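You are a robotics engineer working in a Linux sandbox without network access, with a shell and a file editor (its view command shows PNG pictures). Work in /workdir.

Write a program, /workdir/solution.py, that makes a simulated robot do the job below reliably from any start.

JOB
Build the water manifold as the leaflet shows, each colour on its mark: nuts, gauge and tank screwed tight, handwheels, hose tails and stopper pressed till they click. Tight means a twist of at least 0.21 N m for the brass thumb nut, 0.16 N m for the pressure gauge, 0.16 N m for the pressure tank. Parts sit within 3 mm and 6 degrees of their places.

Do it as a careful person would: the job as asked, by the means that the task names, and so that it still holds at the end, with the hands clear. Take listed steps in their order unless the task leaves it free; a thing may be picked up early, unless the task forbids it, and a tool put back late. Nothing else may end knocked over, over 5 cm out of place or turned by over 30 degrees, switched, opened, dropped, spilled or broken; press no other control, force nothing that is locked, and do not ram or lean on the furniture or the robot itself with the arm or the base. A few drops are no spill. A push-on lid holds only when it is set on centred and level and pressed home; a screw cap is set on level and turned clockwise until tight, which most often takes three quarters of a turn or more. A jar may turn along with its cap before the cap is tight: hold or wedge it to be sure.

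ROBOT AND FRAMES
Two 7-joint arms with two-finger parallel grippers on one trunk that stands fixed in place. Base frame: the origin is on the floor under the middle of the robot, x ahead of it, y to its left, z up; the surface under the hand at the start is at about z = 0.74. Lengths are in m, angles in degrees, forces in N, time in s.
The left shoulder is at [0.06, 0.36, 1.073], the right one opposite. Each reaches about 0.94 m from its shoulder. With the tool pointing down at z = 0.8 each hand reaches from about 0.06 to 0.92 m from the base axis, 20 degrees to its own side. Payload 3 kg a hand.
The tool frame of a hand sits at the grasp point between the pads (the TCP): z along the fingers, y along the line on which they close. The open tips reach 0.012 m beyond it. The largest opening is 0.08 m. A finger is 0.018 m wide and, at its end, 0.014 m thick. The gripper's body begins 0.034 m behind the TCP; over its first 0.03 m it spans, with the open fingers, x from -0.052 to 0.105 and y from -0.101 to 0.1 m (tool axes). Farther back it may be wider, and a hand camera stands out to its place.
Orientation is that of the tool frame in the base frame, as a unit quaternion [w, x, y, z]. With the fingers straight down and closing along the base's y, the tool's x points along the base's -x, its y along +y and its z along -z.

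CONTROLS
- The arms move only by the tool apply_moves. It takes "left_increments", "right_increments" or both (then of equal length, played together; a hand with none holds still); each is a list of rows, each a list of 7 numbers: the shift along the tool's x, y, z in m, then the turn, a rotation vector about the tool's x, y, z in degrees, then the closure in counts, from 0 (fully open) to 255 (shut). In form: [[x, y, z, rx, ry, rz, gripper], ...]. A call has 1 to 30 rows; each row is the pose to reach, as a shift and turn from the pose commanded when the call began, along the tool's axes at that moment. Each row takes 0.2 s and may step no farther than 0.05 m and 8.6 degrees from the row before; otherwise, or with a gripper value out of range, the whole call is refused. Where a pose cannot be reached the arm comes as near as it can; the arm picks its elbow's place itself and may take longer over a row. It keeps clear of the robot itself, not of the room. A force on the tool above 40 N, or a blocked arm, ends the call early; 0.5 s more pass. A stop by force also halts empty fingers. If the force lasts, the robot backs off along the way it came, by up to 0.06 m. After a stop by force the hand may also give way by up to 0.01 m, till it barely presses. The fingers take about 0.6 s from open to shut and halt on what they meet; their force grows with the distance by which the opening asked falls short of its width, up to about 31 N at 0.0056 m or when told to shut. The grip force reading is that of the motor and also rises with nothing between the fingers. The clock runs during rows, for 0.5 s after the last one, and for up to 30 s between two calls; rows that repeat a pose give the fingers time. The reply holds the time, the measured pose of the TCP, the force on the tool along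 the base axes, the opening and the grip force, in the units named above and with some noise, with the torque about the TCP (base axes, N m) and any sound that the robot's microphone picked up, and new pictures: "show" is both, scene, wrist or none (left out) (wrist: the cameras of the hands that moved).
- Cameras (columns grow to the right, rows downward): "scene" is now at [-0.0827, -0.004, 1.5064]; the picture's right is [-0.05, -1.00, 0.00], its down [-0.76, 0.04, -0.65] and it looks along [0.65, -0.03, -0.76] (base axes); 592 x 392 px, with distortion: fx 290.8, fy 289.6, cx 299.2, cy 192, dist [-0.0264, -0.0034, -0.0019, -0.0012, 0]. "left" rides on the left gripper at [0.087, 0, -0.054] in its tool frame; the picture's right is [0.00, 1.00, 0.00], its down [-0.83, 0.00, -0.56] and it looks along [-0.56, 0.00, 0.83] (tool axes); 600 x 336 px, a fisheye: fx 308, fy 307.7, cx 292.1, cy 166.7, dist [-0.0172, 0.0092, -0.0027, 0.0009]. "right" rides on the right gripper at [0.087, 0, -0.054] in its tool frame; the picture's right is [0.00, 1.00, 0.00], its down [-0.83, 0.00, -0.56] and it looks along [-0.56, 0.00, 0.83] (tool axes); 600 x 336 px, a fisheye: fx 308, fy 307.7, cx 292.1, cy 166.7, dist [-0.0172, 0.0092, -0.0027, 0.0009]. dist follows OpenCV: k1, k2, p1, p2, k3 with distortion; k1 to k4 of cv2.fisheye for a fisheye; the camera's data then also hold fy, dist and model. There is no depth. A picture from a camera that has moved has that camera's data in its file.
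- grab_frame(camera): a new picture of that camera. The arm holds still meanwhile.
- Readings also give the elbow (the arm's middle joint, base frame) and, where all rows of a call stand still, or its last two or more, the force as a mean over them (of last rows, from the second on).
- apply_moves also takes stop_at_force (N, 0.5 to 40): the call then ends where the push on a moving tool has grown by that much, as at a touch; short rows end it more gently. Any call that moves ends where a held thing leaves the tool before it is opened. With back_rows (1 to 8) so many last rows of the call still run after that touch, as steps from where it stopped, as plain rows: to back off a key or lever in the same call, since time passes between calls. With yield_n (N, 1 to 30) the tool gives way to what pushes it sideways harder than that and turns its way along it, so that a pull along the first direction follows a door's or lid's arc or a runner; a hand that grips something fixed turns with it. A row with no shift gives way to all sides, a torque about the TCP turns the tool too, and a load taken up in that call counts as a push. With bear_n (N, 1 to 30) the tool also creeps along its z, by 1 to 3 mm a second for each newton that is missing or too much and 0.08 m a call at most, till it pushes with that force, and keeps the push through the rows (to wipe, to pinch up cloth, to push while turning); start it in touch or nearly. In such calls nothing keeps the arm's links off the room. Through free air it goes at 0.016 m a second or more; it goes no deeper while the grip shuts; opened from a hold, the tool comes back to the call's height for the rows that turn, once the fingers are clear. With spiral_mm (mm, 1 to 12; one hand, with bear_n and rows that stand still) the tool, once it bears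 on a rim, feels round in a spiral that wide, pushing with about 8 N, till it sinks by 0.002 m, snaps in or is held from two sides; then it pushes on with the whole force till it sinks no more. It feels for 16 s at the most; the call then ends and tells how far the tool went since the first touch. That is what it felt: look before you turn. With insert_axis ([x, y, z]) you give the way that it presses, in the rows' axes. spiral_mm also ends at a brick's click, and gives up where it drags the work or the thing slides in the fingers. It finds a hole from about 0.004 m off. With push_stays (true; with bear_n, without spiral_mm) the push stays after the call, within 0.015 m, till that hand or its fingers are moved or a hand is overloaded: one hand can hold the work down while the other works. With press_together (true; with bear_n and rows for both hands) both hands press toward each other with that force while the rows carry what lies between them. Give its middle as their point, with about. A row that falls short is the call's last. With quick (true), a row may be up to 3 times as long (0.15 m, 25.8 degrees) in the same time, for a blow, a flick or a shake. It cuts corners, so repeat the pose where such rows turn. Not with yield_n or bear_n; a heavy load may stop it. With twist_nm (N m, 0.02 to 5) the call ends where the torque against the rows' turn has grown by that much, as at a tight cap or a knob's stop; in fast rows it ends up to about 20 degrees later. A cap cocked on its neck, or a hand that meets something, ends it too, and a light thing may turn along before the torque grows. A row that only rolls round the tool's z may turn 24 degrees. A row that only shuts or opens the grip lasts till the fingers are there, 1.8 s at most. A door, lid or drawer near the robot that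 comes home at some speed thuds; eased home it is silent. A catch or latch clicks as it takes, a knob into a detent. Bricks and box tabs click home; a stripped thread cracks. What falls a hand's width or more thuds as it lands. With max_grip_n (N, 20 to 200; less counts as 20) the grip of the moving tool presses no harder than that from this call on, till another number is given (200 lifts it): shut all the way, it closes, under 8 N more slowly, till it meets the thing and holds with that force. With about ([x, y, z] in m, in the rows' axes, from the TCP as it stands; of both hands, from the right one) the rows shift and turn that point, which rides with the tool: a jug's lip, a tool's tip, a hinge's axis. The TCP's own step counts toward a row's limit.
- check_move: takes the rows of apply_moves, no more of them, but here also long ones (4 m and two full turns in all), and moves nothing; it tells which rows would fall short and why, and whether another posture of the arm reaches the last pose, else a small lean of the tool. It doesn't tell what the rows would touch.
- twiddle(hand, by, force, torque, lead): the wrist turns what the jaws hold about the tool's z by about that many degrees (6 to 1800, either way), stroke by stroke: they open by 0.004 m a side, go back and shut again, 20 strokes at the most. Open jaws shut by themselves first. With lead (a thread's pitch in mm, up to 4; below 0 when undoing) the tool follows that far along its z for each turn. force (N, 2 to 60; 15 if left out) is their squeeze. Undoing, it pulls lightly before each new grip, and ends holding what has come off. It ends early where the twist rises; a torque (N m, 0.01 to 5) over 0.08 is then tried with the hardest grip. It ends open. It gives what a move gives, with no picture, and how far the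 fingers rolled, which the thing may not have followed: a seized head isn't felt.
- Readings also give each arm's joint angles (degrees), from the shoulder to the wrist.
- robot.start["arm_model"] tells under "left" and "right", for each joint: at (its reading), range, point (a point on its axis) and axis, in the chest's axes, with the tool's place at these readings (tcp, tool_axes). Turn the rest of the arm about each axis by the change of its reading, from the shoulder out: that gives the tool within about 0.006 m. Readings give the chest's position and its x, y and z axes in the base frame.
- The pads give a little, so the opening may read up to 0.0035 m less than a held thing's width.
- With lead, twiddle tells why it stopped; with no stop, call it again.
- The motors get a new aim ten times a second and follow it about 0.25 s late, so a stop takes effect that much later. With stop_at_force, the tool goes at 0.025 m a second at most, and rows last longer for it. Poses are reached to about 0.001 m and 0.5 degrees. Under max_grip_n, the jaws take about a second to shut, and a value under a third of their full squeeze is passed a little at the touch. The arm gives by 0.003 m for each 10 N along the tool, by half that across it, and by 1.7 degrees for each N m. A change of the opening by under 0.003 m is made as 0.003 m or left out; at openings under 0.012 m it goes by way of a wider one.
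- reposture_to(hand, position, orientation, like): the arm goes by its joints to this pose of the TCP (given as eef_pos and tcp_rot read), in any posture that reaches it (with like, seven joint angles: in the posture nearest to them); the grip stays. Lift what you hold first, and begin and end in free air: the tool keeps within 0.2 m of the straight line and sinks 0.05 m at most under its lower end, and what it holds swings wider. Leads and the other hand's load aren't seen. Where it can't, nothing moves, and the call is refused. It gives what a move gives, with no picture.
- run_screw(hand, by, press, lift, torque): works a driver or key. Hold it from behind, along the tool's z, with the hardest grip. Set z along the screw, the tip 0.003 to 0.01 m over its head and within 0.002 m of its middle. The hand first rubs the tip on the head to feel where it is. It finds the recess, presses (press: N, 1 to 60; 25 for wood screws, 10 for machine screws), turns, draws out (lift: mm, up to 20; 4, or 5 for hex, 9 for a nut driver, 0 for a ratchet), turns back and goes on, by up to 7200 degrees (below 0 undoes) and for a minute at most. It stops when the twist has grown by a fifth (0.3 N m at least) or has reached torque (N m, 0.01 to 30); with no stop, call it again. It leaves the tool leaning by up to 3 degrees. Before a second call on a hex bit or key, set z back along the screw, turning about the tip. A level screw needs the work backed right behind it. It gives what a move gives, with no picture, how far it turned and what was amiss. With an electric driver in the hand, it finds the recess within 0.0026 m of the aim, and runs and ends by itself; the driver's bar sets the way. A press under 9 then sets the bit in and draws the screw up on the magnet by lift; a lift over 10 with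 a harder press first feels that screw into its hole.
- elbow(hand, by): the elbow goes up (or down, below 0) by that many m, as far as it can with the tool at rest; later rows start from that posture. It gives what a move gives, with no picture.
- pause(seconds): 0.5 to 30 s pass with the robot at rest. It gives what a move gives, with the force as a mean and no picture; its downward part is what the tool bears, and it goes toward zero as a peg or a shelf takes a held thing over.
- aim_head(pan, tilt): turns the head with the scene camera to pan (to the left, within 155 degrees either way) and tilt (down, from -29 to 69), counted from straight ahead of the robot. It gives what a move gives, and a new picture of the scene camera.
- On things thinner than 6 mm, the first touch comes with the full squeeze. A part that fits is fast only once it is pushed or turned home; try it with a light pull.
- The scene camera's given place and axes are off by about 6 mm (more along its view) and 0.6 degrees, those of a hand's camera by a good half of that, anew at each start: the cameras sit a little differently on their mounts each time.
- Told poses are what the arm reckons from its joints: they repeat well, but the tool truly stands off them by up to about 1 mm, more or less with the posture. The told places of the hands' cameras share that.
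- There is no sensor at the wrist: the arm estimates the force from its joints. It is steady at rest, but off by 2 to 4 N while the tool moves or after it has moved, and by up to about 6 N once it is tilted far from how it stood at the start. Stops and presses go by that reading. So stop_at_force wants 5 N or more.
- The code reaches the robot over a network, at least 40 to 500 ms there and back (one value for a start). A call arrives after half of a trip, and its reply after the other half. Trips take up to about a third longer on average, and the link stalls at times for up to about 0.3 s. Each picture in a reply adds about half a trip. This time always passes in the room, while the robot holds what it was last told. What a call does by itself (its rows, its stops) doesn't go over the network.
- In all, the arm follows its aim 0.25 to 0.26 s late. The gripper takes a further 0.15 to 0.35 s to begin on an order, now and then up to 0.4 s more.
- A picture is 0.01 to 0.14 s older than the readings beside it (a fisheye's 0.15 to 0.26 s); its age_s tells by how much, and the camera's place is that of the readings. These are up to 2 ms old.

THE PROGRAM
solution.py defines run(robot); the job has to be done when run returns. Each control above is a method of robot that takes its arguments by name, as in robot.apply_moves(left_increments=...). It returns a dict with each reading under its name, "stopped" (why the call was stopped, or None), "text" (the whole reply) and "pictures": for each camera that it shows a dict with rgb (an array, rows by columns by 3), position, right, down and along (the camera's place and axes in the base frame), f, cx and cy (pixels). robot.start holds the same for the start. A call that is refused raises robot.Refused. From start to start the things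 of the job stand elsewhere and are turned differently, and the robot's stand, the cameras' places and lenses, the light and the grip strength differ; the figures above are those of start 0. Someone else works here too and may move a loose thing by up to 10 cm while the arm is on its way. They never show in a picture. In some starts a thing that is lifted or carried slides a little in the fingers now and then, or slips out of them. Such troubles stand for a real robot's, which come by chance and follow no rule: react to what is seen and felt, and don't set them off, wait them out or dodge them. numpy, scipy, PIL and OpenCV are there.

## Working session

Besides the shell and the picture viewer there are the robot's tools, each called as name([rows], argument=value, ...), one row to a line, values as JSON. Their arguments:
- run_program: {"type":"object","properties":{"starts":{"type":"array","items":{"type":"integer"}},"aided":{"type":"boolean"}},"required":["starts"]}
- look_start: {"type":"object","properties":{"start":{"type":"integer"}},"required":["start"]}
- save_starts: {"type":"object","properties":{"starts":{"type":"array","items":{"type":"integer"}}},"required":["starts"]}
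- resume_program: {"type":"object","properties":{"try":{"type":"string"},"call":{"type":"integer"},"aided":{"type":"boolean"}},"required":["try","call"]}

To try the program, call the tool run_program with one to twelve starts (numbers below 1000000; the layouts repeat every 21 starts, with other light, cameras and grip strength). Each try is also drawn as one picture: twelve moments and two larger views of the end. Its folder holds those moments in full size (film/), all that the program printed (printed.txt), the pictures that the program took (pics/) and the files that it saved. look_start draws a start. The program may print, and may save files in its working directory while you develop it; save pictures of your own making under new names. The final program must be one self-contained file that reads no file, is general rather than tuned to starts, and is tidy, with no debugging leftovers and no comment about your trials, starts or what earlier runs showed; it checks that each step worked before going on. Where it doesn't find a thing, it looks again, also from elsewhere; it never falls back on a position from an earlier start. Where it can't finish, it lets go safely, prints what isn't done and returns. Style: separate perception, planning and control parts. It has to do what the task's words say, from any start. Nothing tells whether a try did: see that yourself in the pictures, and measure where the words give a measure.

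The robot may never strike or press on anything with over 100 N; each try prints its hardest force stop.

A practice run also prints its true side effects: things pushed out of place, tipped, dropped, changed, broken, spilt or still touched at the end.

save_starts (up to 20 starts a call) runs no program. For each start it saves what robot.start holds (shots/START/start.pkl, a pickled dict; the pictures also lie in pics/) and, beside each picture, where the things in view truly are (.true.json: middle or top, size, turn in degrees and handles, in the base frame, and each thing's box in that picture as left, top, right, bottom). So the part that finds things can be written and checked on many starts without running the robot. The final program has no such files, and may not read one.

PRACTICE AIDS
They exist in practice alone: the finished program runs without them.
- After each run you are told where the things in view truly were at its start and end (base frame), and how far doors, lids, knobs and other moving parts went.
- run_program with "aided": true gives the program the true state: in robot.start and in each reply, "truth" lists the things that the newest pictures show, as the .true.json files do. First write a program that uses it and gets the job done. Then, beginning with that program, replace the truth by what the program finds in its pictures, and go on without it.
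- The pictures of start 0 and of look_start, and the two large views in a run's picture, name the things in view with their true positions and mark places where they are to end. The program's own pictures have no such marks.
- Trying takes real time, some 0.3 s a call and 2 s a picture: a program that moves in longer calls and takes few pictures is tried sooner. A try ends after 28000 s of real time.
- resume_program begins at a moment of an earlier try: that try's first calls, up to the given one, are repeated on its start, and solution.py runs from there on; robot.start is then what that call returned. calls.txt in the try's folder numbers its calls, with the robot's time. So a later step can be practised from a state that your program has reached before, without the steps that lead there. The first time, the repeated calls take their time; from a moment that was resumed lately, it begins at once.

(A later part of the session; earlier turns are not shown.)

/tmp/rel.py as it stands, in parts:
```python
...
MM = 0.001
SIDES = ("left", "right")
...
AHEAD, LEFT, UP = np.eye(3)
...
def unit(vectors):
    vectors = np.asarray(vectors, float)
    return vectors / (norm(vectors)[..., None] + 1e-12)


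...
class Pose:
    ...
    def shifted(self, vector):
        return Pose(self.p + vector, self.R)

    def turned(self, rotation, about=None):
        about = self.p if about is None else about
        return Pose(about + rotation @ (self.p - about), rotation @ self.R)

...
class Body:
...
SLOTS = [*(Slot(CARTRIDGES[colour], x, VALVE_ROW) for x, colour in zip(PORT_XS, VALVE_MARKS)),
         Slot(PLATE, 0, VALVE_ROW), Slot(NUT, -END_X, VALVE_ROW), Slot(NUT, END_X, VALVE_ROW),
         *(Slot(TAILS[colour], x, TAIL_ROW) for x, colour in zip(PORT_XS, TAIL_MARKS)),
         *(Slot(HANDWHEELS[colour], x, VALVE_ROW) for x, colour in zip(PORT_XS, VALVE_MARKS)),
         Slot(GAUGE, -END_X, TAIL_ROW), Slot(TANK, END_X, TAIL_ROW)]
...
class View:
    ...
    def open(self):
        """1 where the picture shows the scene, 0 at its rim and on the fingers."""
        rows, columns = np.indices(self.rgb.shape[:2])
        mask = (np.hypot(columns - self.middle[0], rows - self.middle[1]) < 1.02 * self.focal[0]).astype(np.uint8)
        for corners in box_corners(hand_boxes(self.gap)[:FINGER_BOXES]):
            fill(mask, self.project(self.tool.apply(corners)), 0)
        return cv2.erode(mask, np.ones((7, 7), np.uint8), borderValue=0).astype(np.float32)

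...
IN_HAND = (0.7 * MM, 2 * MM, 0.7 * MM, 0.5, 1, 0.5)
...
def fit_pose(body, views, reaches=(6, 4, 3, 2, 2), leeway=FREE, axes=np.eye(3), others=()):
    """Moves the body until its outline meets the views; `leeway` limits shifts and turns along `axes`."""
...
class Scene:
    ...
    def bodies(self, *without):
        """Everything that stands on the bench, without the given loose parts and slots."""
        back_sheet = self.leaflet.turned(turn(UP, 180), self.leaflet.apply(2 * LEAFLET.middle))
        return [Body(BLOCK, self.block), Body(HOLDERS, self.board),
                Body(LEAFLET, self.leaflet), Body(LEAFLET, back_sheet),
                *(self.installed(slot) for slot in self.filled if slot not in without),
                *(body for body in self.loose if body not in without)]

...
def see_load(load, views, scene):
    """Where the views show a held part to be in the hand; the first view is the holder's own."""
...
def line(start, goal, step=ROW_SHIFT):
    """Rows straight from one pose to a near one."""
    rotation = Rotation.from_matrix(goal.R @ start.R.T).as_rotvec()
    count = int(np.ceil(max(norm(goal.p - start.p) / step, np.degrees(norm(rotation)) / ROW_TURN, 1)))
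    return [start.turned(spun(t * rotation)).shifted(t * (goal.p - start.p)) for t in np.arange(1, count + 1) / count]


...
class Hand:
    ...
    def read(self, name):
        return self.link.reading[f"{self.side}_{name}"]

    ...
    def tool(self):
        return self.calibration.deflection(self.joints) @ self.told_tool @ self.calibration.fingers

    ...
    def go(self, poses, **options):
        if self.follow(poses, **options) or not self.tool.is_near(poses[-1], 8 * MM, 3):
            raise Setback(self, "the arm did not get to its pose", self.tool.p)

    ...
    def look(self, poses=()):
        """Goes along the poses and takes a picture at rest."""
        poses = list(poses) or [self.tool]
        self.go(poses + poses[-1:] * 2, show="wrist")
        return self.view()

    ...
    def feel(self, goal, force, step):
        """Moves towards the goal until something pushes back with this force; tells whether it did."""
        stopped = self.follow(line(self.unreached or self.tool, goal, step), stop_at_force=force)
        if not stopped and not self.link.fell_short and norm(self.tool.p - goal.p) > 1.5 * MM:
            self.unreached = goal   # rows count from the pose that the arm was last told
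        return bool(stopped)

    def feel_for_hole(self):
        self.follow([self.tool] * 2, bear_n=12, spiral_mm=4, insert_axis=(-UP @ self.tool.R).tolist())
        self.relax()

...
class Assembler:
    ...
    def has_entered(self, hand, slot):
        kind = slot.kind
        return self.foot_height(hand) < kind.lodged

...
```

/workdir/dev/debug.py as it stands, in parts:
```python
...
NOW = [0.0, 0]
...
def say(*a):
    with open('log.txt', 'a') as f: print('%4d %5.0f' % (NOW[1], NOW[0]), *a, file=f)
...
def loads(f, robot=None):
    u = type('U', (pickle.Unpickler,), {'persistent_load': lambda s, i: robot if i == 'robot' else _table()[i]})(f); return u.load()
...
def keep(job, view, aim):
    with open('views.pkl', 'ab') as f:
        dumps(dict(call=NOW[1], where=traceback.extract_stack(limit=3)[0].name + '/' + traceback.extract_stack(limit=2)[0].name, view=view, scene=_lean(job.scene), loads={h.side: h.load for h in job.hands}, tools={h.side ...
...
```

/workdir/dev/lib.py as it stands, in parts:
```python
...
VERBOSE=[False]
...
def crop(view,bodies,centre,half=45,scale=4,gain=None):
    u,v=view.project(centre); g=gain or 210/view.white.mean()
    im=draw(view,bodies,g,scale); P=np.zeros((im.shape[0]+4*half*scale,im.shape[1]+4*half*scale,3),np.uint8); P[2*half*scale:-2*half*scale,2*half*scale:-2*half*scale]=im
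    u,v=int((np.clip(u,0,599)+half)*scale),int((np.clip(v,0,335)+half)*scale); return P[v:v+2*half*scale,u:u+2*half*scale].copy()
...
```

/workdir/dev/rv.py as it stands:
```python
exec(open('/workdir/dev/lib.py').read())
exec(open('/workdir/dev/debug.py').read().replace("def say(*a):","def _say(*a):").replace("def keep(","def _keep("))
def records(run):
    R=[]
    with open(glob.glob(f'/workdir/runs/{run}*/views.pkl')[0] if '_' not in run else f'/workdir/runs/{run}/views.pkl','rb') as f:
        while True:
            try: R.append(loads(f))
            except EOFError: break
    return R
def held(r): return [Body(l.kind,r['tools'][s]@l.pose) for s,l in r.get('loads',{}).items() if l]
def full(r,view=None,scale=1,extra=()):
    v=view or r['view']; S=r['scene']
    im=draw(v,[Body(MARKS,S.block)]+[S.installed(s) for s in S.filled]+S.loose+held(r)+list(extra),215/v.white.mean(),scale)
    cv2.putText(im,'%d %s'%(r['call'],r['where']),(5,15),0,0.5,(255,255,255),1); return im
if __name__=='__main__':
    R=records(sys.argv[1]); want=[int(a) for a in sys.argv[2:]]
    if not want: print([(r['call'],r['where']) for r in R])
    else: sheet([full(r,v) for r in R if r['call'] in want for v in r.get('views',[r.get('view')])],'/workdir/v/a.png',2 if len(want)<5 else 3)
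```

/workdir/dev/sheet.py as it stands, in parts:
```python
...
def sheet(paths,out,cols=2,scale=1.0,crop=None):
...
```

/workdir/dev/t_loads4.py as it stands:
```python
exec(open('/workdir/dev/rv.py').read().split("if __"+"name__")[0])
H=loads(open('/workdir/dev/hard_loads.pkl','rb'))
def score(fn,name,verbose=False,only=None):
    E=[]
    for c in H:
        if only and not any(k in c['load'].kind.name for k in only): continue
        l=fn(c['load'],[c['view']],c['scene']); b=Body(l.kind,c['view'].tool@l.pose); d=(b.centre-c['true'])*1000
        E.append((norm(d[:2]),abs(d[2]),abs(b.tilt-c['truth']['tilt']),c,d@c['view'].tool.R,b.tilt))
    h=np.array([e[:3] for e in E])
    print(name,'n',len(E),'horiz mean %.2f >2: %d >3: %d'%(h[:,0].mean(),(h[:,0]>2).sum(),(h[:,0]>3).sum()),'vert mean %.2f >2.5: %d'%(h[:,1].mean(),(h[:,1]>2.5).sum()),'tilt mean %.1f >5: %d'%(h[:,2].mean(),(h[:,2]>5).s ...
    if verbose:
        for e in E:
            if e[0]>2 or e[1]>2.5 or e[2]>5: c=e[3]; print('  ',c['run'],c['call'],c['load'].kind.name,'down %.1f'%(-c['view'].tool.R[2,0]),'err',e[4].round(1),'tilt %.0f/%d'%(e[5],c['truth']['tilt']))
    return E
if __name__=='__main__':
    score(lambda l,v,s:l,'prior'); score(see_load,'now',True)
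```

```bash
cd /workdir; cat dev/build.py dev/x2.py dev/t_job.py; sed -n 436,441p runs/027_start117/calls.txt | cut -c1-200; python3 - <<'E'
import glob,re
for f in sorted(glob.glob('/workdir/runs/02[3467]*/log.txt')):
    L=open(f).read().split('\n'); kind=''
    for i,l in enumerate(L):
        if '=====' in l: kind=l.split('===== ')[1].split(' at ')[0]
        if 'spiral_mm' in l:
            prev=[x for x in L[max(0,i-3):i] if 'height' in x]; nxt=[x for x in L[i+1:i+3] if 'height' in x]
            print(f.split('/')[3],l[:4],kind[-10:],'|',prev[-1][11:] if prev else '','|',nxt[0][11:].replace('entered','e') if nxt else '',l.split('hand):')[-1][:32])
E
```

```text
"""build.py dev [resume=path] [stop=name] [extra=file] | release"""
import sys,glob,re
opts=dict(a.split('=') for a in sys.argv[2:])
src=''.join(open(f).read() for f in sorted(glob.glob('/workdir/dev/src/*.py')))
if sys.argv[1]=='release':
    src='\n'.join(l for l in src.split('\n') if not l.endswith('#DBG'))
else:
    src+=open('/workdir/dev/debug.py').read()+'RESUME, STOP_AT, MAXSET = %r, %r, %s\n'%(opts.get('resume'),opts.get('stop'),opts.get('maxset',99))
    if 'resume' in opts: src=src.replace('    assembler = Assembler(robot)\n','    assembler = None\n')
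    if 'extra' in opts: src+=open(opts['extra']).read()
compile(src,'solution.py','exec'); open(opts.get('out','/workdir/solution.py'),'w').write(src); print(len(src.split('\n')),'lines')
def _build(self):
    self.survey()
    for slot in SLOTS[-2:]:
        checkpoint(self, slot)
        self.install(slot)
Assembler.build = _build
exec(open('dev/rv.py').read().split("if __name__")[0])
import re
def job_at(run,call):
    job,_=loads(open(f'/workdir/runs/{run}/ckpt_{call}.pkl','rb')); reading={}
    for l in open(f'/workdir/runs/{run}/calls.log'):
        if int(l.split()[0])>call: break
        side='left' if l.split()[3]=='l' else 'right'; q=[float(x) for x in re.search(r' q \[(.*?)\]',l).group(1).split(',')]
        h=next(h for h in job.hands if h.side==side); p,R,_,_=h.chain.forward(np.radians(q)[None])
        reading.update({side+'_joint angles':q,side+'_eef_pos':p[0],side+'_tcp_rot':np.roll(Rotation.from_matrix(R[0]).as_quat(),1),side+'_finger_gap':float(re.search(r'gap (\S+)',l).group(1))})
    job.link.reading=reading; return job
if __name__=='__main__':
  for run,call,kind in (('026_start100',477,HANDWHEELS[RED]),('026_start91',504,TANK),('026_start93',451,GAUGE)):
    job=job_at(run,call); P=job.planner; P.start_afresh()
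    for i in range(4):
        t=time.time(); a=P.fetch(kind)
        if not a: print(run,None); break
        print(run,describe(a),'arm room %.0f'%(Obstacles(job.scene).forearm_room(a.forearm)*1000),'%.1fs'%(time.time()-t)); P.refuse(a)
436 1014.2 s apply_moves
437 1016.0 s apply_moves
438 1017.4 s apply_moves
439 1027.7 s apply_moves
440 1028.7 s apply_moves
441 1030.7 s apply_moves
023_start22  343 ng stopper | height -1.4 entered -22.7 off [-0.43 -0.11] | height -23.7 e -22.7 off [-1.79  1.42]  it sank and bears again, or is 
023_start22  432  handwheel | height 34.7 entered 29.3 off [0.67 1.06] | height 29.8 e 29.3 off [0.25 1.66]  it sank and bears again, or is 
023_start25  564 ssure tank | height -0.5 entered -7.5 off [0.53 0.08] | height -7.0 e -7.5 off [ 2.25 -3.76]  it sank and bears again, or is 
023_start32  264  hose tail | height -2.3 entered -22.7 off [ 0.48 -0.04] | height -23.6 e -22.7 off [-2.37 -1.24]  it sank and bears again, or is 
023_start32  410  handwheel | height 34.7 entered 29.3 off [ 1.84 -0.42] | height 29.3 e 29.3 off [ 1.79 -0.93]  it sank and bears again, or is 
023_start44  283  hose tail | height -1.1 entered -22.7 off [ 0.96 -0.56] | height -26.1 e -22.7 off [-2.16 -1.26]  it sank and bears again, or is 
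023_start44  427  handwheel | height 34.3 entered 29.3 off [ 1.38 -0.11] | height 29.7 e 29.3 off [1.23 0.14]  it sank and bears again, or is 
023_start44  453  handwheel | height 36.3 entered 29.3 off [ 0.72 -0.1 ] | height 29.9 e 29.3 off [ 2.01 -1.47]  it sank and bears again, or is 
023_start44  532 ssure tank | height -2.2 entered -7.5 off [0.44 0.67] | height -7.9 e -7.5 off [-4.  -1.1]  it sank and bears again, or is 
023_start73  571 ssure tank | height -0.2 entered -7.5 off [0.12 0.6 ] | height -8.6 e -7.5 off [-0.08  1.66]  it sank and bears again, or is 
024_start49  301  hose tail | height -2.5 entered -22.7 off [ 1.   -0.32] | height -23.9 e -22.7 off [ 1.58 -0.29]  it sank and bears again, or is 
024_start49  374 ng stopper | height -2.6 entered -22.7 off [ 0.72 -0.85] | height -25.5 e -22.7 off [-2.13  3.67]  it sank and bears again, or is 
024_start49  399  handwheel | height 34.4 entered 29.3 off [-0.53 -0.09] | height 29.9 e 29.3 off [-0.2  -0.25]  it sank and bears again, or is 
024_start55  199 thumb nut | height 30.8 entered 19.3 off [ 0.25 -0.13] | height 20.1 e 19.3 off [-0.23  1.34]  it sank and bears again, or is 
024_start56  312  hose tail | height -2.0 entered -22.7 off [ 0.19 -0.84] | height -22.6 e -22.7 off [-0.72  0.19]  it sank and bears again, or is 
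024_start56  383 ng stopper | height -5.7 entered -22.7 off [-0.28  0.74] | height -26.9 e -22.7 off [-1.94  2.88]  383   811    > apply_moves {'be
024_start56  406  handwheel | height 35.6 entered 29.3 off [0.18 0.54] | height 29.5 e 29.3 off [-0.46  1.06]  it sank and bears again, or is 
024_start56  469  handwheel | height 34.9 entered 29.3 off [-0.35 -0.69] | height 28.9 e 29.3 off [-1.14 -0.81]  it sank and bears again, or is 
024_start56  501  handwheel | height 33.7 entered 29.3 off [0.47 0.35] | height 28.3 e 29.3 off [-1.36  1.31]  it sank and bears again, or is 
024_start57  143 thumb nut | height 27.7 entered 19.3 off [ 1.37 -0.05] | height 17.1 e 19.3 off [-1.21 -1.49]  it sank and bears again, or is 
024_start57  440  handwheel | height 34.8 entered 29.3 off [-0.99 -0.8 ] | height 30.6 e 29.3 off [-1.28 -0.7 ]  it sank and bears again, or is 
024_start57  540 ssure tank | height -0.4 entered -7.5 off [0.76 0.09] | height -1.0 e -7.5 off [-0.61  0.09]  540  1212    > apply_moves {'be
024_start57  553 ssure tank | height -0.4 entered -7.5 off [0.48 0.12] | height -0.8 e -7.5 off [-2.63 -0.76]  553  1247    > apply_moves {'be
024_start57  566 ssure tank | height -0.5 entered -7.5 off [ 0.07 -0.12] | height -0.9 e -7.5 off [-2.72  0.62]  566  1283    > apply_moves {'be
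024_start57  581 ssure tank | height -0.8 entered -7.5 off [ 0.03 -0.12] | height -1.2 e -7.5 off [-1.61  1.3 ]  581  1319    > apply_moves {'be
024_start57  594 ssure tank | height -0.9 entered -7.5 off [ 0.57 -0.09] | height -1.5 e -7.5 off [-1.02 -2.12]  594  1356    > apply_moves {'be
024_start57  606 ssure tank | height -0.8 entered -7.5 off [ 0.82 -0.18] | height -1.2 e -7.5 off [-3.39  0.35]  606  1390    > apply_moves {'be
024_start57  622 ssure tank | height -0.4 entered -7.5 off [0.9  0.04] | height -7.1 e -7.5 off [3.63 1.38]  it sank and bears again, or is 
024_start61  455  handwheel | height 36.4 entered 29.3 off [-0.01 -0.58] | height 29.8 e 29.3 off [ 3.06 -2.81]  it sank and bears again, or is 
024_start79  187 thumb nut | height 29.2 entered 19.3 off [0.1  0.23] | height 19.5 e 19.3 off [-0.73  0.59]  it sank and bears again, or is 
024_start79  236 thumb nut | height 25.1 entered 19.3 off [ 0.77 -0.1 ] | height 12.1 e 19.3 off [-0.84  0.37]  it sank and bears again, or is 
024_start79  415  handwheel | height 34.6 entered 29.3 off [ 0.15 -0.36] | height 29.8 e 29.3 off [ 1.17 -2.84]  it sank and bears again, or is 
024_start79  449  handwheel | height 35.4 entered 29.3 off [ 0.05 -0.37] | height 29.9 e 29.3 off [-0.48 -0.85]  it sank and bears again, or is 
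024_start79  474  handwheel | height 34.5 entered 29.3 off [ 0.11 -0.09] | height 29.6 e 29.3 off [ 0.99 -1.77]  it sank and bears again, or is 
026_start100  400 ng stopper | height -2.9 entered -22.7 off [-0.18  0.08] | height -23.0 e -22.7 off [0.09 0.84]  it sank and bears again, or is 
026_start100  444  handwheel | height 36.0 entered 29.3 off [ 0.53 -0.05] | height 28.5 e 29.3 off [4.43 3.55]  it sank and bears again, or is 
026_start89  392 ng stopper | height -3.5 entered -22.7 off [-0.46 -0.37] | height -24.5 e -22.7 off [-0.82  0.31]  it sank and bears again, or is 
026_start89  480  handwheel | height 34.3 entered 29.3 off [0.3  0.64] | height 29.5 e 29.3 off [0.13 0.77]  it sank and bears again, or is 
026_start91  212 thumb nut | height 26.9 entered 19.3 off [ 0.31 -0.03] | height 17.0 e 19.3 off [-1.15  0.07]  it sank and bears again, or is 
026_start93  424  handwheel | height 34.4 entered 29.3 off [ 0.82 -0.37] | height 29.7 e 29.3 off [ 0.64 -0.01]  it sank and bears again, or is 
026_start95  207  cartridge | height -2.7 entered -24.0 off [-0.27 -0.08] | height -24.7 e -24.0 off [-0.29 -0.02]  it sank and bears again, or is 
026_start95  494  handwheel | height 36.1 entered 29.3 off [0.62 0.06] | height 31.3 e 29.3 off [0.03 0.01]  it sank and bears again, or is 
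026_start95  570  handwheel | height 34.9 entered 29.3 off [ 0.85 -0.54] | height 30.3 e 29.3 off [ 1.3  -0.89]  it sank and bears again, or is 
026_start99  254  hose tail | height -2.8 entered -22.7 off [ 0.63 -0.46] | height -23.3 e -22.7 off [0.65 0.09]  it sank and bears again, or is 
026_start99  396  handwheel | height 35.0 entered 29.3 off [0.73 0.55] | height 30.2 e 29.3 off [1.2  1.28]  it sank and bears again, or is 
027_start111  141 eper plate | height 31.4 entered 8.0 off [0.49 0.25] | height 8.7 e 8.0 off [-0.85 -2.33]  it sank and bears again, or is 
027_start111  161 thumb nut | height 28.7 entered 19.3 off [-0.59 -0.72] | height 19.0 e 19.3 off [-1.8  -0.62]  it sank and bears again, or is 
027_start111  216 thumb nut | height 26.7 entered 19.3 off [ 0.32 -0.7 ] | height 18.0 e 19.3 off [-0.08 -1.16]  it sank and bears again, or is 
027_start111  367 ng stopper | height -1.9 entered -22.7 off [0.08 0.49] | height -22.0 e -22.7 off [ 1.81 -1.05]  it sank and bears again, or is 
027_start111  411  handwheel | height 34.5 entered 29.3 off [-0.13  1.15] | height 30.0 e 29.3 off [-0.88  0.35]  it sank and bears again, or is 
027_start111  453  handwheel | height 36.0 entered 29.3 off [0.35 0.54] | height 31.5 e 29.3 off [0.01 1.29]  it sank and bears again, or is 
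027_start112  452  handwheel | height 36.1 entered 29.3 off [ 0.14 -0.3 ] | height 31.8 e 29.3 off [1.07 0.33]  it sank and bears again, or is 
027_start113  496  handwheel | height 35.7 entered 29.3 off [ 0.66 -0.73] | height 31.0 e 29.3 off [ 1.22 -1.14]  it sank and bears again, or is 
027_start114  290  hose tail | height -2.4 entered -22.7 off [ 0.06 -0.4 ] | height -23.4 e -22.7 off [-0.06 -0.43]  it sank and bears again, or is 
027_start114  428  handwheel | height 36.0 entered 29.3 off [0.16 0.21] | height 30.4 e 29.3 off [0.17 0.37]  it sank and bears again, or is 
027_start114  454  handwheel | height 35.8 entered 29.3 off [0.24 0.1 ] | height 30.3 e 29.3 off [ 4.09 -4.72]  it sank and bears again, or is 
027_start117  347 ng stopper | height -0.6 entered -22.7 off [0.42 0.19] | height -22.9 e -22.7 off [ 2.89 -1.39]  it sank and bears again, or is 
027_start117  392  handwheel | height 36.9 entered 29.3 off [-0.22 -0.58] | height 30.0 e 29.3 off [ 2.66 -2.08]  it sank and bears again, or is 
027_start117  439  handwheel | height 36.0 entered 29.3 off [-0.22 -0.06] | height 28.1 e 29.3 off [-3.69  4.15]  it sank and bears again, or is 
027_start121  453  handwheel | height 36.1 entered 29.3 off [ 0.46 -0.22] | height 28.3 e 29.3 off [2.53 1.89]  it sank and bears again, or is 
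```

```bash
cd /workdir; cat > dev/x3.py <<'E'
def job_438(robot):
    with open('/workdir/runs/027_start117/ckpt_423.pkl', 'rb') as f: job, _ = loads(f, robot)
    with open('/workdir/runs/027_start117/views.pkl', 'rb') as f:
        while (r := loads(f))['call'] != 438: pass
    NOW[1] = 438
    job.link.reading = robot.start
    hand = job.hands[SIDES.index('left')]; hand.load = r['loads']['left']; hand.opening = 0
    job.scene.block = r['scene'].block
    job.scene.loose = [b for b in job.scene.loose if 'wheel' not in b.kind.name]
    slot = next(s for s in SLOTS if s not in job.done); job.turned[slot] = 0
    return job, hand, slot
def run(robot):
    job, hand, slot = job_438(robot)
    keep(job, hand.look(), None)
    hand.feel_for_hole(); job.has_entered(hand, slot)
    keep(job, hand.look(), None)
    rest = hand.tool; way = unit(rest.x * [1, 1, 0])
    for sign in (1, -1):
        t = hand.feel(rest.shifted(sign * 5 * MM * way), 5, MM); say('probe', sign, t, (hand.tool.p - rest.p) / MM)
        keep(job, hand.look(), None)
        hand.go([rest])
    keep(job, hand.look(line(hand.tool, hand.tool.shifted(0.02 * UP), 8 * MM)), None)
E
python3 dev/build.py dev extra=dev/x3.py
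```

```text
2580 lines
```

resume_program(try="027_start117", call=438, aided=true)

```text
start 117: the program ran to its end; ended at 1049 s after 11 calls; force stops 0; side effects: wm wheel3 is still touched; picture: runs/028_start117/film.png
truly, at the start (base frame, m): manifold block middle [0.505, -0.01, 0.789], turned -90.0 degrees; valve cartridge middle [0.522, -0.407, 0.779], turned 25.0 degrees; valve cartridge middle [0.545, -0.309, 0.779], turned 148.0 degrees; valve cartridge middle [0.47, 0.366, 0.779], turned -66.0 degrees; valve cartridge middle [0.594, 0.312, 0.779], turned 98.0 degrees; keeper plate middle [0.375, -0.01, 0.759], turned -90.0 degrees; valve handwheel middle [0.316, -0.287, 0.752], turned -76.0 degrees; hose tail middle [0.36, -0.4, 0.759], turned 51.0 degrees; valve handwheel middle [0.441, -0.315, 0.756], turned 7.0 degrees; hose tail middle [0.422, -0.42, 0.759], turned 28.0 degrees; valve handwheel middle [0.314, 0.086, 0.752], turned -132.0 degrees; hose tail middle [0.407, 0.249, 0.759], turned -48.0 degrees; valve handwheel middle [0.43, 0.421, 0.752], turned 91.0 degrees; blanking stopper middle [0.473, 0.251, 0.758], turned 175.0 degrees; brass thumb nut middle [0.52, 0.365, 0.757], turned -84.0 degrees; brass thumb nut middle [0.459, -0.242, 0.757], turned 92.0 degrees
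truly, at the end (base frame, m): manifold block middle [0.504, -0.01, 0.789], turned -89.0 degrees; valve cartridge middle [0.477, 0.016, 0.805], turned 80.0 degrees; valve cartridge middle [0.476, 0.069, 0.805], turned 175.0 degrees; valve cartridge middle [0.477, -0.088, 0.805], turned -111.0 degrees; valve cartridge middle [0.477, -0.036, 0.805], turned 73.0 degrees; keeper plate middle [0.476, -0.009, 0.809], turned -90.0 degrees; valve handwheel middle [0.477, 0.016, 0.835], turned 29.0 degrees; hose tail middle [0.535, 0.069, 0.806], turned -144.0 degrees; hose tail middle [0.536, 0.017, 0.806], turned -171.0 degrees; valve handwheel middle [0.477, -0.036, 0.835], turned -29.0 degrees; hose tail middle [0.536, -0.035, 0.806], turned 166.0 degrees; valve handwheel middle [0.464, -0.08, 0.859], turned -29.0 degrees; blanking stopper middle [0.537, -0.087, 0.794], turned 132.0 degrees; brass thumb nut middle [0.477, -0.144, 0.82], turned 20.0 degrees; pressure gauge middle [0.666, 0.157, 0.765], turned 146.0 degrees; pressure tank middle [0.718, -0.174, 0.765], turned 16.0 degrees
```

```bash
cd /workdir; export OMP_NUM_THREADS=1; cut -c1-260 runs/028_start117/log.txt; cat > /tmp/z.py <<'E'
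exec(open('dev/rv.py').read().split("if __name__")[0])
R=records(sys.argv[1]); ims=[]; VERBOSE[0]=True
for r in R:
    v=r['view']; S=r['scene']; H=held(r)
    if not H: continue
    print(r['call'],[(t['centre'],t['tilt']) for t in r['truth'] if 'wheel' in t['name'] and t['centre'][1]<-0.06], H[0].centre*1000)
    l=see_load(r['loads']['left'],[v],S)
    ims.append(crop(v,[Body(l.kind,v.tool@l.pose)],H[0].centre+np.array([0,0,-0.008]),80,2,330/v.white.mean())); 
sheet(ims,'/workdir/v/a.png',5)
E
python3 /tmp/z.py 028_start117
```

```text
 440  1036    > apply_moves {'bear_n': 12, 'spiral_mm': 4} stopped in row 2 (left hand): it sank and bears again, or is held from two sides; the commanded pose is now the measured one ['the left tool went since the first touch: [-0.0063, 0.0016, -0.009]']
 441  1037 height 28.2 entered 29.3 off [-5.83  1.3 ]
 443  1040 probe 1 True [-1.2  1.1  0.6]
 446  1044 probe -1 True [ 1.3 -0.8 -0.3]
439 [([0.47, -0.082, 0.843], 2)] [474.34 -85.25 842.05]
load red handwheel firm 0.51 slid 0.51 ag 0.66 n 39 was [ 3.08  0.28 15.85] [-0.42 -0.04 -0.91] is [ 3.43  0.25 15.92] [-0.41 -0.04 -0.91]
442 [([0.465, -0.08, 0.839], 32)] [468.41 -83.84 834.18]
load red handwheel firm 0.80 slid 0.75 ag 0.34 n 20 was [ 3.08  0.28 15.85] [-0.42 -0.04 -0.91] is [ 4.04  0.62 17.05] [-0.41 -0.04 -0.91]
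444 [([0.463, -0.079, 0.839], 32)] [467.21 -82.63 834.79]
load red handwheel firm 0.81 slid 0.73 ag 0.29 n 17 was [ 3.08  0.28 15.85] [-0.42 -0.04 -0.91] is [ 4.02  1.04 17.08] [-0.41 -0.04 -0.91]
447 [([0.466, -0.081, 0.839], 32)] [469.71 -84.73 833.88]
load red handwheel firm 0.82 slid 0.74 ag 0.27 n 16 was [ 3.08  0.28 15.85] [-0.42 -0.04 -0.91] is [ 4.02  0.82 17.12] [-0.41 -0.04 -0.91]
449 [([0.464, -0.08, 0.859], 32)] [467.92 -84.05 854.28]
load red handwheel firm 0.77 slid 0.76 ag 0.36 n 21 was [ 3.08  0.28 15.85] [-0.42 -0.04 -0.91] is [ 3.74 -0.49 16.99] [-0.41 -0.04 -0.91]
```

View /workdir/v/a.png

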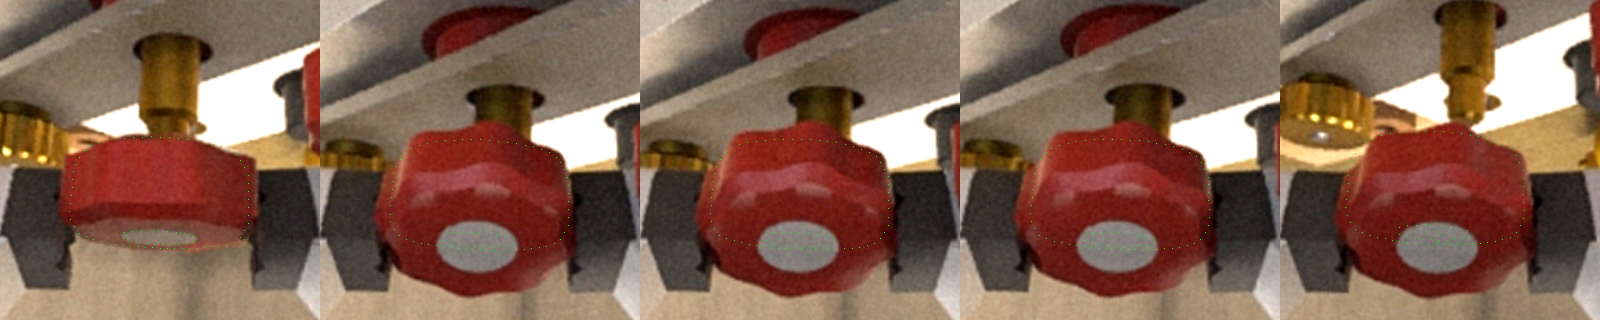

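```bash
cd /workdir; export OMP_NUM_THREADS=1
cat > /tmp/v.py <<'E'
exec(open('/workdir/dev/t_loads4.py').read().split("if __"+"name__")[0])
S=[c for c in H if abs(c['view'].tool.R[2,0])>0.15 and c['load'].kind.length<0.02]
for c in S:
    v,l=c['view'],c['load']; b=Body(l.kind,v.tool@l.pose); hx=unit(v.tool.x*[1,1,0]); A=np.array([hx,v.tool.y,UP]).T
    firm=fit_pose(b,[v],(8,5,3,2,2),IN_HAND,v.tool.R,c['scene'].bodies())
    n=Body(l.kind,v.tool@see_load(l,[v],c['scene']).pose)
    print(c['run'][:3]+c['run'][9:],c['call'],l.kind.name[-5:],'%.1f'%-v.tool.R[2,0],'prior',((b.centre-c['true'])@A*1000).round(1),'firm',((firm.body.centre-c['true'])@A*1000).round(1),'e%.2f'%firm.error,'now',((n.centre-c['true'])@A*1000).round(1),'tilt %.0f/%d'%(n.tilt,c['truth']['tilt']))
E
python3 /tmp/v.py
```

```text
0176 149 b nut -0.4 prior [ 1.4 -1.1 -0.6] firm [ 0.2  0.9 -0.3] e0.46 now [ 0.2  0.9 -0.3] tilt 0/0
0176 201 b nut 0.4 prior [-1.5 -0.2 -1.9] firm [-1.7 -1.  -2.4] e0.51 now [-1.7 -1.  -2.4] tilt 2/9
0178 435 wheel -0.4 prior [ 0.7 -0.4  0.3] firm [ 0.2 -0.4  0.1] e0.62 now [ 1.4 -0.3  1.3] tilt 9/7
0178 485 wheel 0.4 prior [ 0.8  2.9 -0.8] firm [-0.2  2.6  0.5] e0.61 now [-0.2  2.6  0.5] tilt 0/1
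0179 507 wheel 0.4 prior [ 3.5 -0.4  0.3] firm [ 3.1 -0.4  0.7] e0.67 now [ 3.1 -0.4  0.7] tilt 1/4
01812 390 wheel 0.4 prior [3.3 0.1 0.1] firm [2.6 0.9 1.1] e0.71 now [-2.7  0.2  0.3] tilt 5/3
01812 434 wheel 0.4 prior [ 5.   0.3 -0.8] firm [4.4 0.  1. ] e0.66 now [4.4 0.  1. ] tilt 0/9
01816 212 b nut -0.4 prior [2.1 0.6 3.5] firm [ 2.4 -0.7  2.6] e0.69 now [ 0.6 -0.2  0.3] tilt 4/1
01818 392 wheel 0.4 prior [1.8 1.9 2.2] firm [1.1 0.4 2.4] e0.69 now [-2.7  0.3  1. ] tilt 2/2
01818 433 wheel 0.4 prior [ 2.1  2.2 -0.1] firm [1.2 1.1 2. ] e0.58 now [-4.   0.8  0.8] tilt 5/6
02322 427 wheel -0.4 prior [-1.5  1.2 -0.3] firm [-1.4  0.5 -0.1] e0.46 now [-1.4  0.5 -0.1] tilt 0/5
02325 414 wheel -0.4 prior [-1.1 -0.7  1.6] firm [-0.4  0.1  1.3] e0.68 now [-1.1 -0.1 -0.6] tilt 11/12
02332 404 wheel 0.4 prior [ 1.7 -2.   3.4] firm [1.9 0.5 1.8] e0.75 now [-2.8  0.3  0. ] tilt 13/16
02344 447 wheel 0.4 prior [1.9 0.9 0.4] firm [ 1.5 -0.9  1.5] e0.59 now [-2.3 -0.6  0.3] tilt 4/6
02373 222 b nut 0.2 prior [-0.2 -0.6  0.7] firm [ 0.3  0.2 -0.6] e0.85 now [ 2.4  0.5 -0.2] tilt 8/2
02449 201 b nut 0.3 prior [ 0.   1.6 -1.3] firm [ 0.2  0.7 -1. ] e0.69 now [ 0.2  0.7 -1. ] tilt 1/3
02449 420 wheel -0.4 prior [-0.4  0.6  2. ] firm [0.2 0.5 1.6] e0.46 now [0.2 0.5 1.6] tilt 1/6
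02457 192 b nut -0.4 prior [-1.1 -1.  -0.2] firm [ 0.1  0.2 -1.1] e0.68 now [ 0.1  0.2 -1.1] tilt 1/1
02457 435 wheel 0.4 prior [2.7 0.1 1.4] firm [2.4 0.8 1.2] e0.59 now [2.4 0.8 1.2] tilt 0/3
02461 191 b nut -0.4 prior [ 2.5  0.  -0.7] firm [ 2.1  1.4 -0.4] e0.74 now [ 2.1  1.4 -0.4] tilt 0/1
02461 450 wheel 0.4 prior [-2.7  1.2  0.4] firm [-3.2  0.4 -0.6] e0.57 now [-3.2  0.4 -0.6] tilt 1/1
02479 229 b nut -0.4 prior [ 0.9 -0.5  0.3] firm [ 1.1  0.5 -0.1] e0.83 now [-3.2 -0.7 -6.1] tilt 24/0
02479 432 wheel -0.7 prior [-1.1 -0.4  1.4] firm [-1.5 -0.4  1.7] e0.54 now [-1.5 -0.4  1.7] tilt 1/9
026100 226 b nut -0.4 prior [ 0.2 -1.2  0.2] firm [ 0.7 -0.7 -0.2] e0.68 now [ 0.7 -0.7 -0.2] tilt 0/0
026100 437 wheel 0.4 prior [0.6 0.5 1.5] firm [0.4 0.3 1.6] e0.54 now [-5.4  0.   0. ] tilt 5/6
02689 431 wheel 0.4 prior [1.3 0.4 0.6] firm [ 1.3 -0.4  0.5] e0.60 now [-1.1 -0.2 -0.2] tilt 8/9
02691 205 b nut -0.3 prior [ 1.1 -1.3 -0.1] firm [ 0.5 -0.5 -0.8] e0.55 now [-0.5 -0.1 -2.2] tilt 5/2
02691 412 wheel 0.4 prior [-2.1  1.8  3.8] firm [-1.8  0.2  2.6] e0.73 now [-3.9  1.7 -0.1] tilt 10/11
02693 441 wheel 0.4 prior [ 0.8  0.2 -0.2] firm [ 0.3 -0.8  0.5] e0.61 now [ 0.3 -0.8  0.5] tilt 1/4
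02695 519 wheel -0.4 prior [-1.6 -0.3  2.7] firm [-0.6 -0.3  1.9] e0.70 now [-0.6 -0.2  1. ] tilt 15/15
02699 193 b nut -0.4 prior [-1.1  0.3  0.1] firm [-0.4  1.  -0.7] e0.82 now [-1.1  0.3  0.1] tilt 0/0
02699 436 wheel 0.4 prior [0.4 0.4 1.2] firm [0.1 0.5 0.6] e0.70 now [0.1 0.5 0.6] tilt 0/4
027111 156 b nut -0.4 prior [ 1.5 -2.2  0.2] firm [0.7 1.  0.4] e0.72 now [0.7 1.  0.4] tilt 0/0
027111 209 b nut 0.4 prior [-0.2 -0.2 -1.5] firm [-0.6 -1.  -1.8] e0.62 now [ 2.5 -0.5 -0.7] tilt 7/7
027112 201 b nut -0.3 prior [ 0.1  0.5 -0.9] firm [-0.5  0.1 -1.5] e0.45 now [-0.5  0.1 -1.5] tilt 1/2
027112 405 wheel -0.4 prior [-0.8 -0.2  0.3] firm [-0.9  0.3  0.2] e0.52 now [-0.9  0.3  0.2] tilt 1/6
027113 448 wheel 0.4 prior [-0.3 -0.1 -0.1] firm [-0.9  0.8 -0. ] e0.70 now [-0.9  0.8 -0. ] tilt 1/4
027113 490 wheel 0.4 prior [-0.6 -0.3  1.2] firm [-0.9  0.5  0.4] e0.55 now [-0.9  0.5  0.4] tilt 0/3
027114 446 wheel 0.4 prior [1.4 1.1 1.2] firm [0.9 0.  1.2] e0.84 now [-4.4  0.8  0.2] tilt 5/2
027117 387 wheel 0.4 prior [-3.3  1.6  1.4] firm [-3.4  1.2  0.2] e0.47 now [-3.4  1.2  0.2] tilt 0/1
027117 433 wheel 0.4 prior [-2.4  1.   0.8] firm [-2.8  0.1  0.4] e0.73 now [-7.   0.6 -0.8] tilt 2/3
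027121 208 b nut -0.4 prior [-0.4  0.1 -0.5] firm [-0.7  1.  -1.2] e0.57 now [-0.7  1.  -1.2] tilt 1/1
027121 446 wheel 0.4 prior [ 1.3 -0.2  0.2] firm [1.2 1.1 0.6] e0.64 now [-3.2  0.8 -0.1] tilt 7/7
027121 496 wheel -0.4 prior [ 3.9 -1.1 -0.7] firm [ 0.6 -0.8  1.4] e0.37 now [ 0.6 -0.8  1.4] tilt 1/0
```

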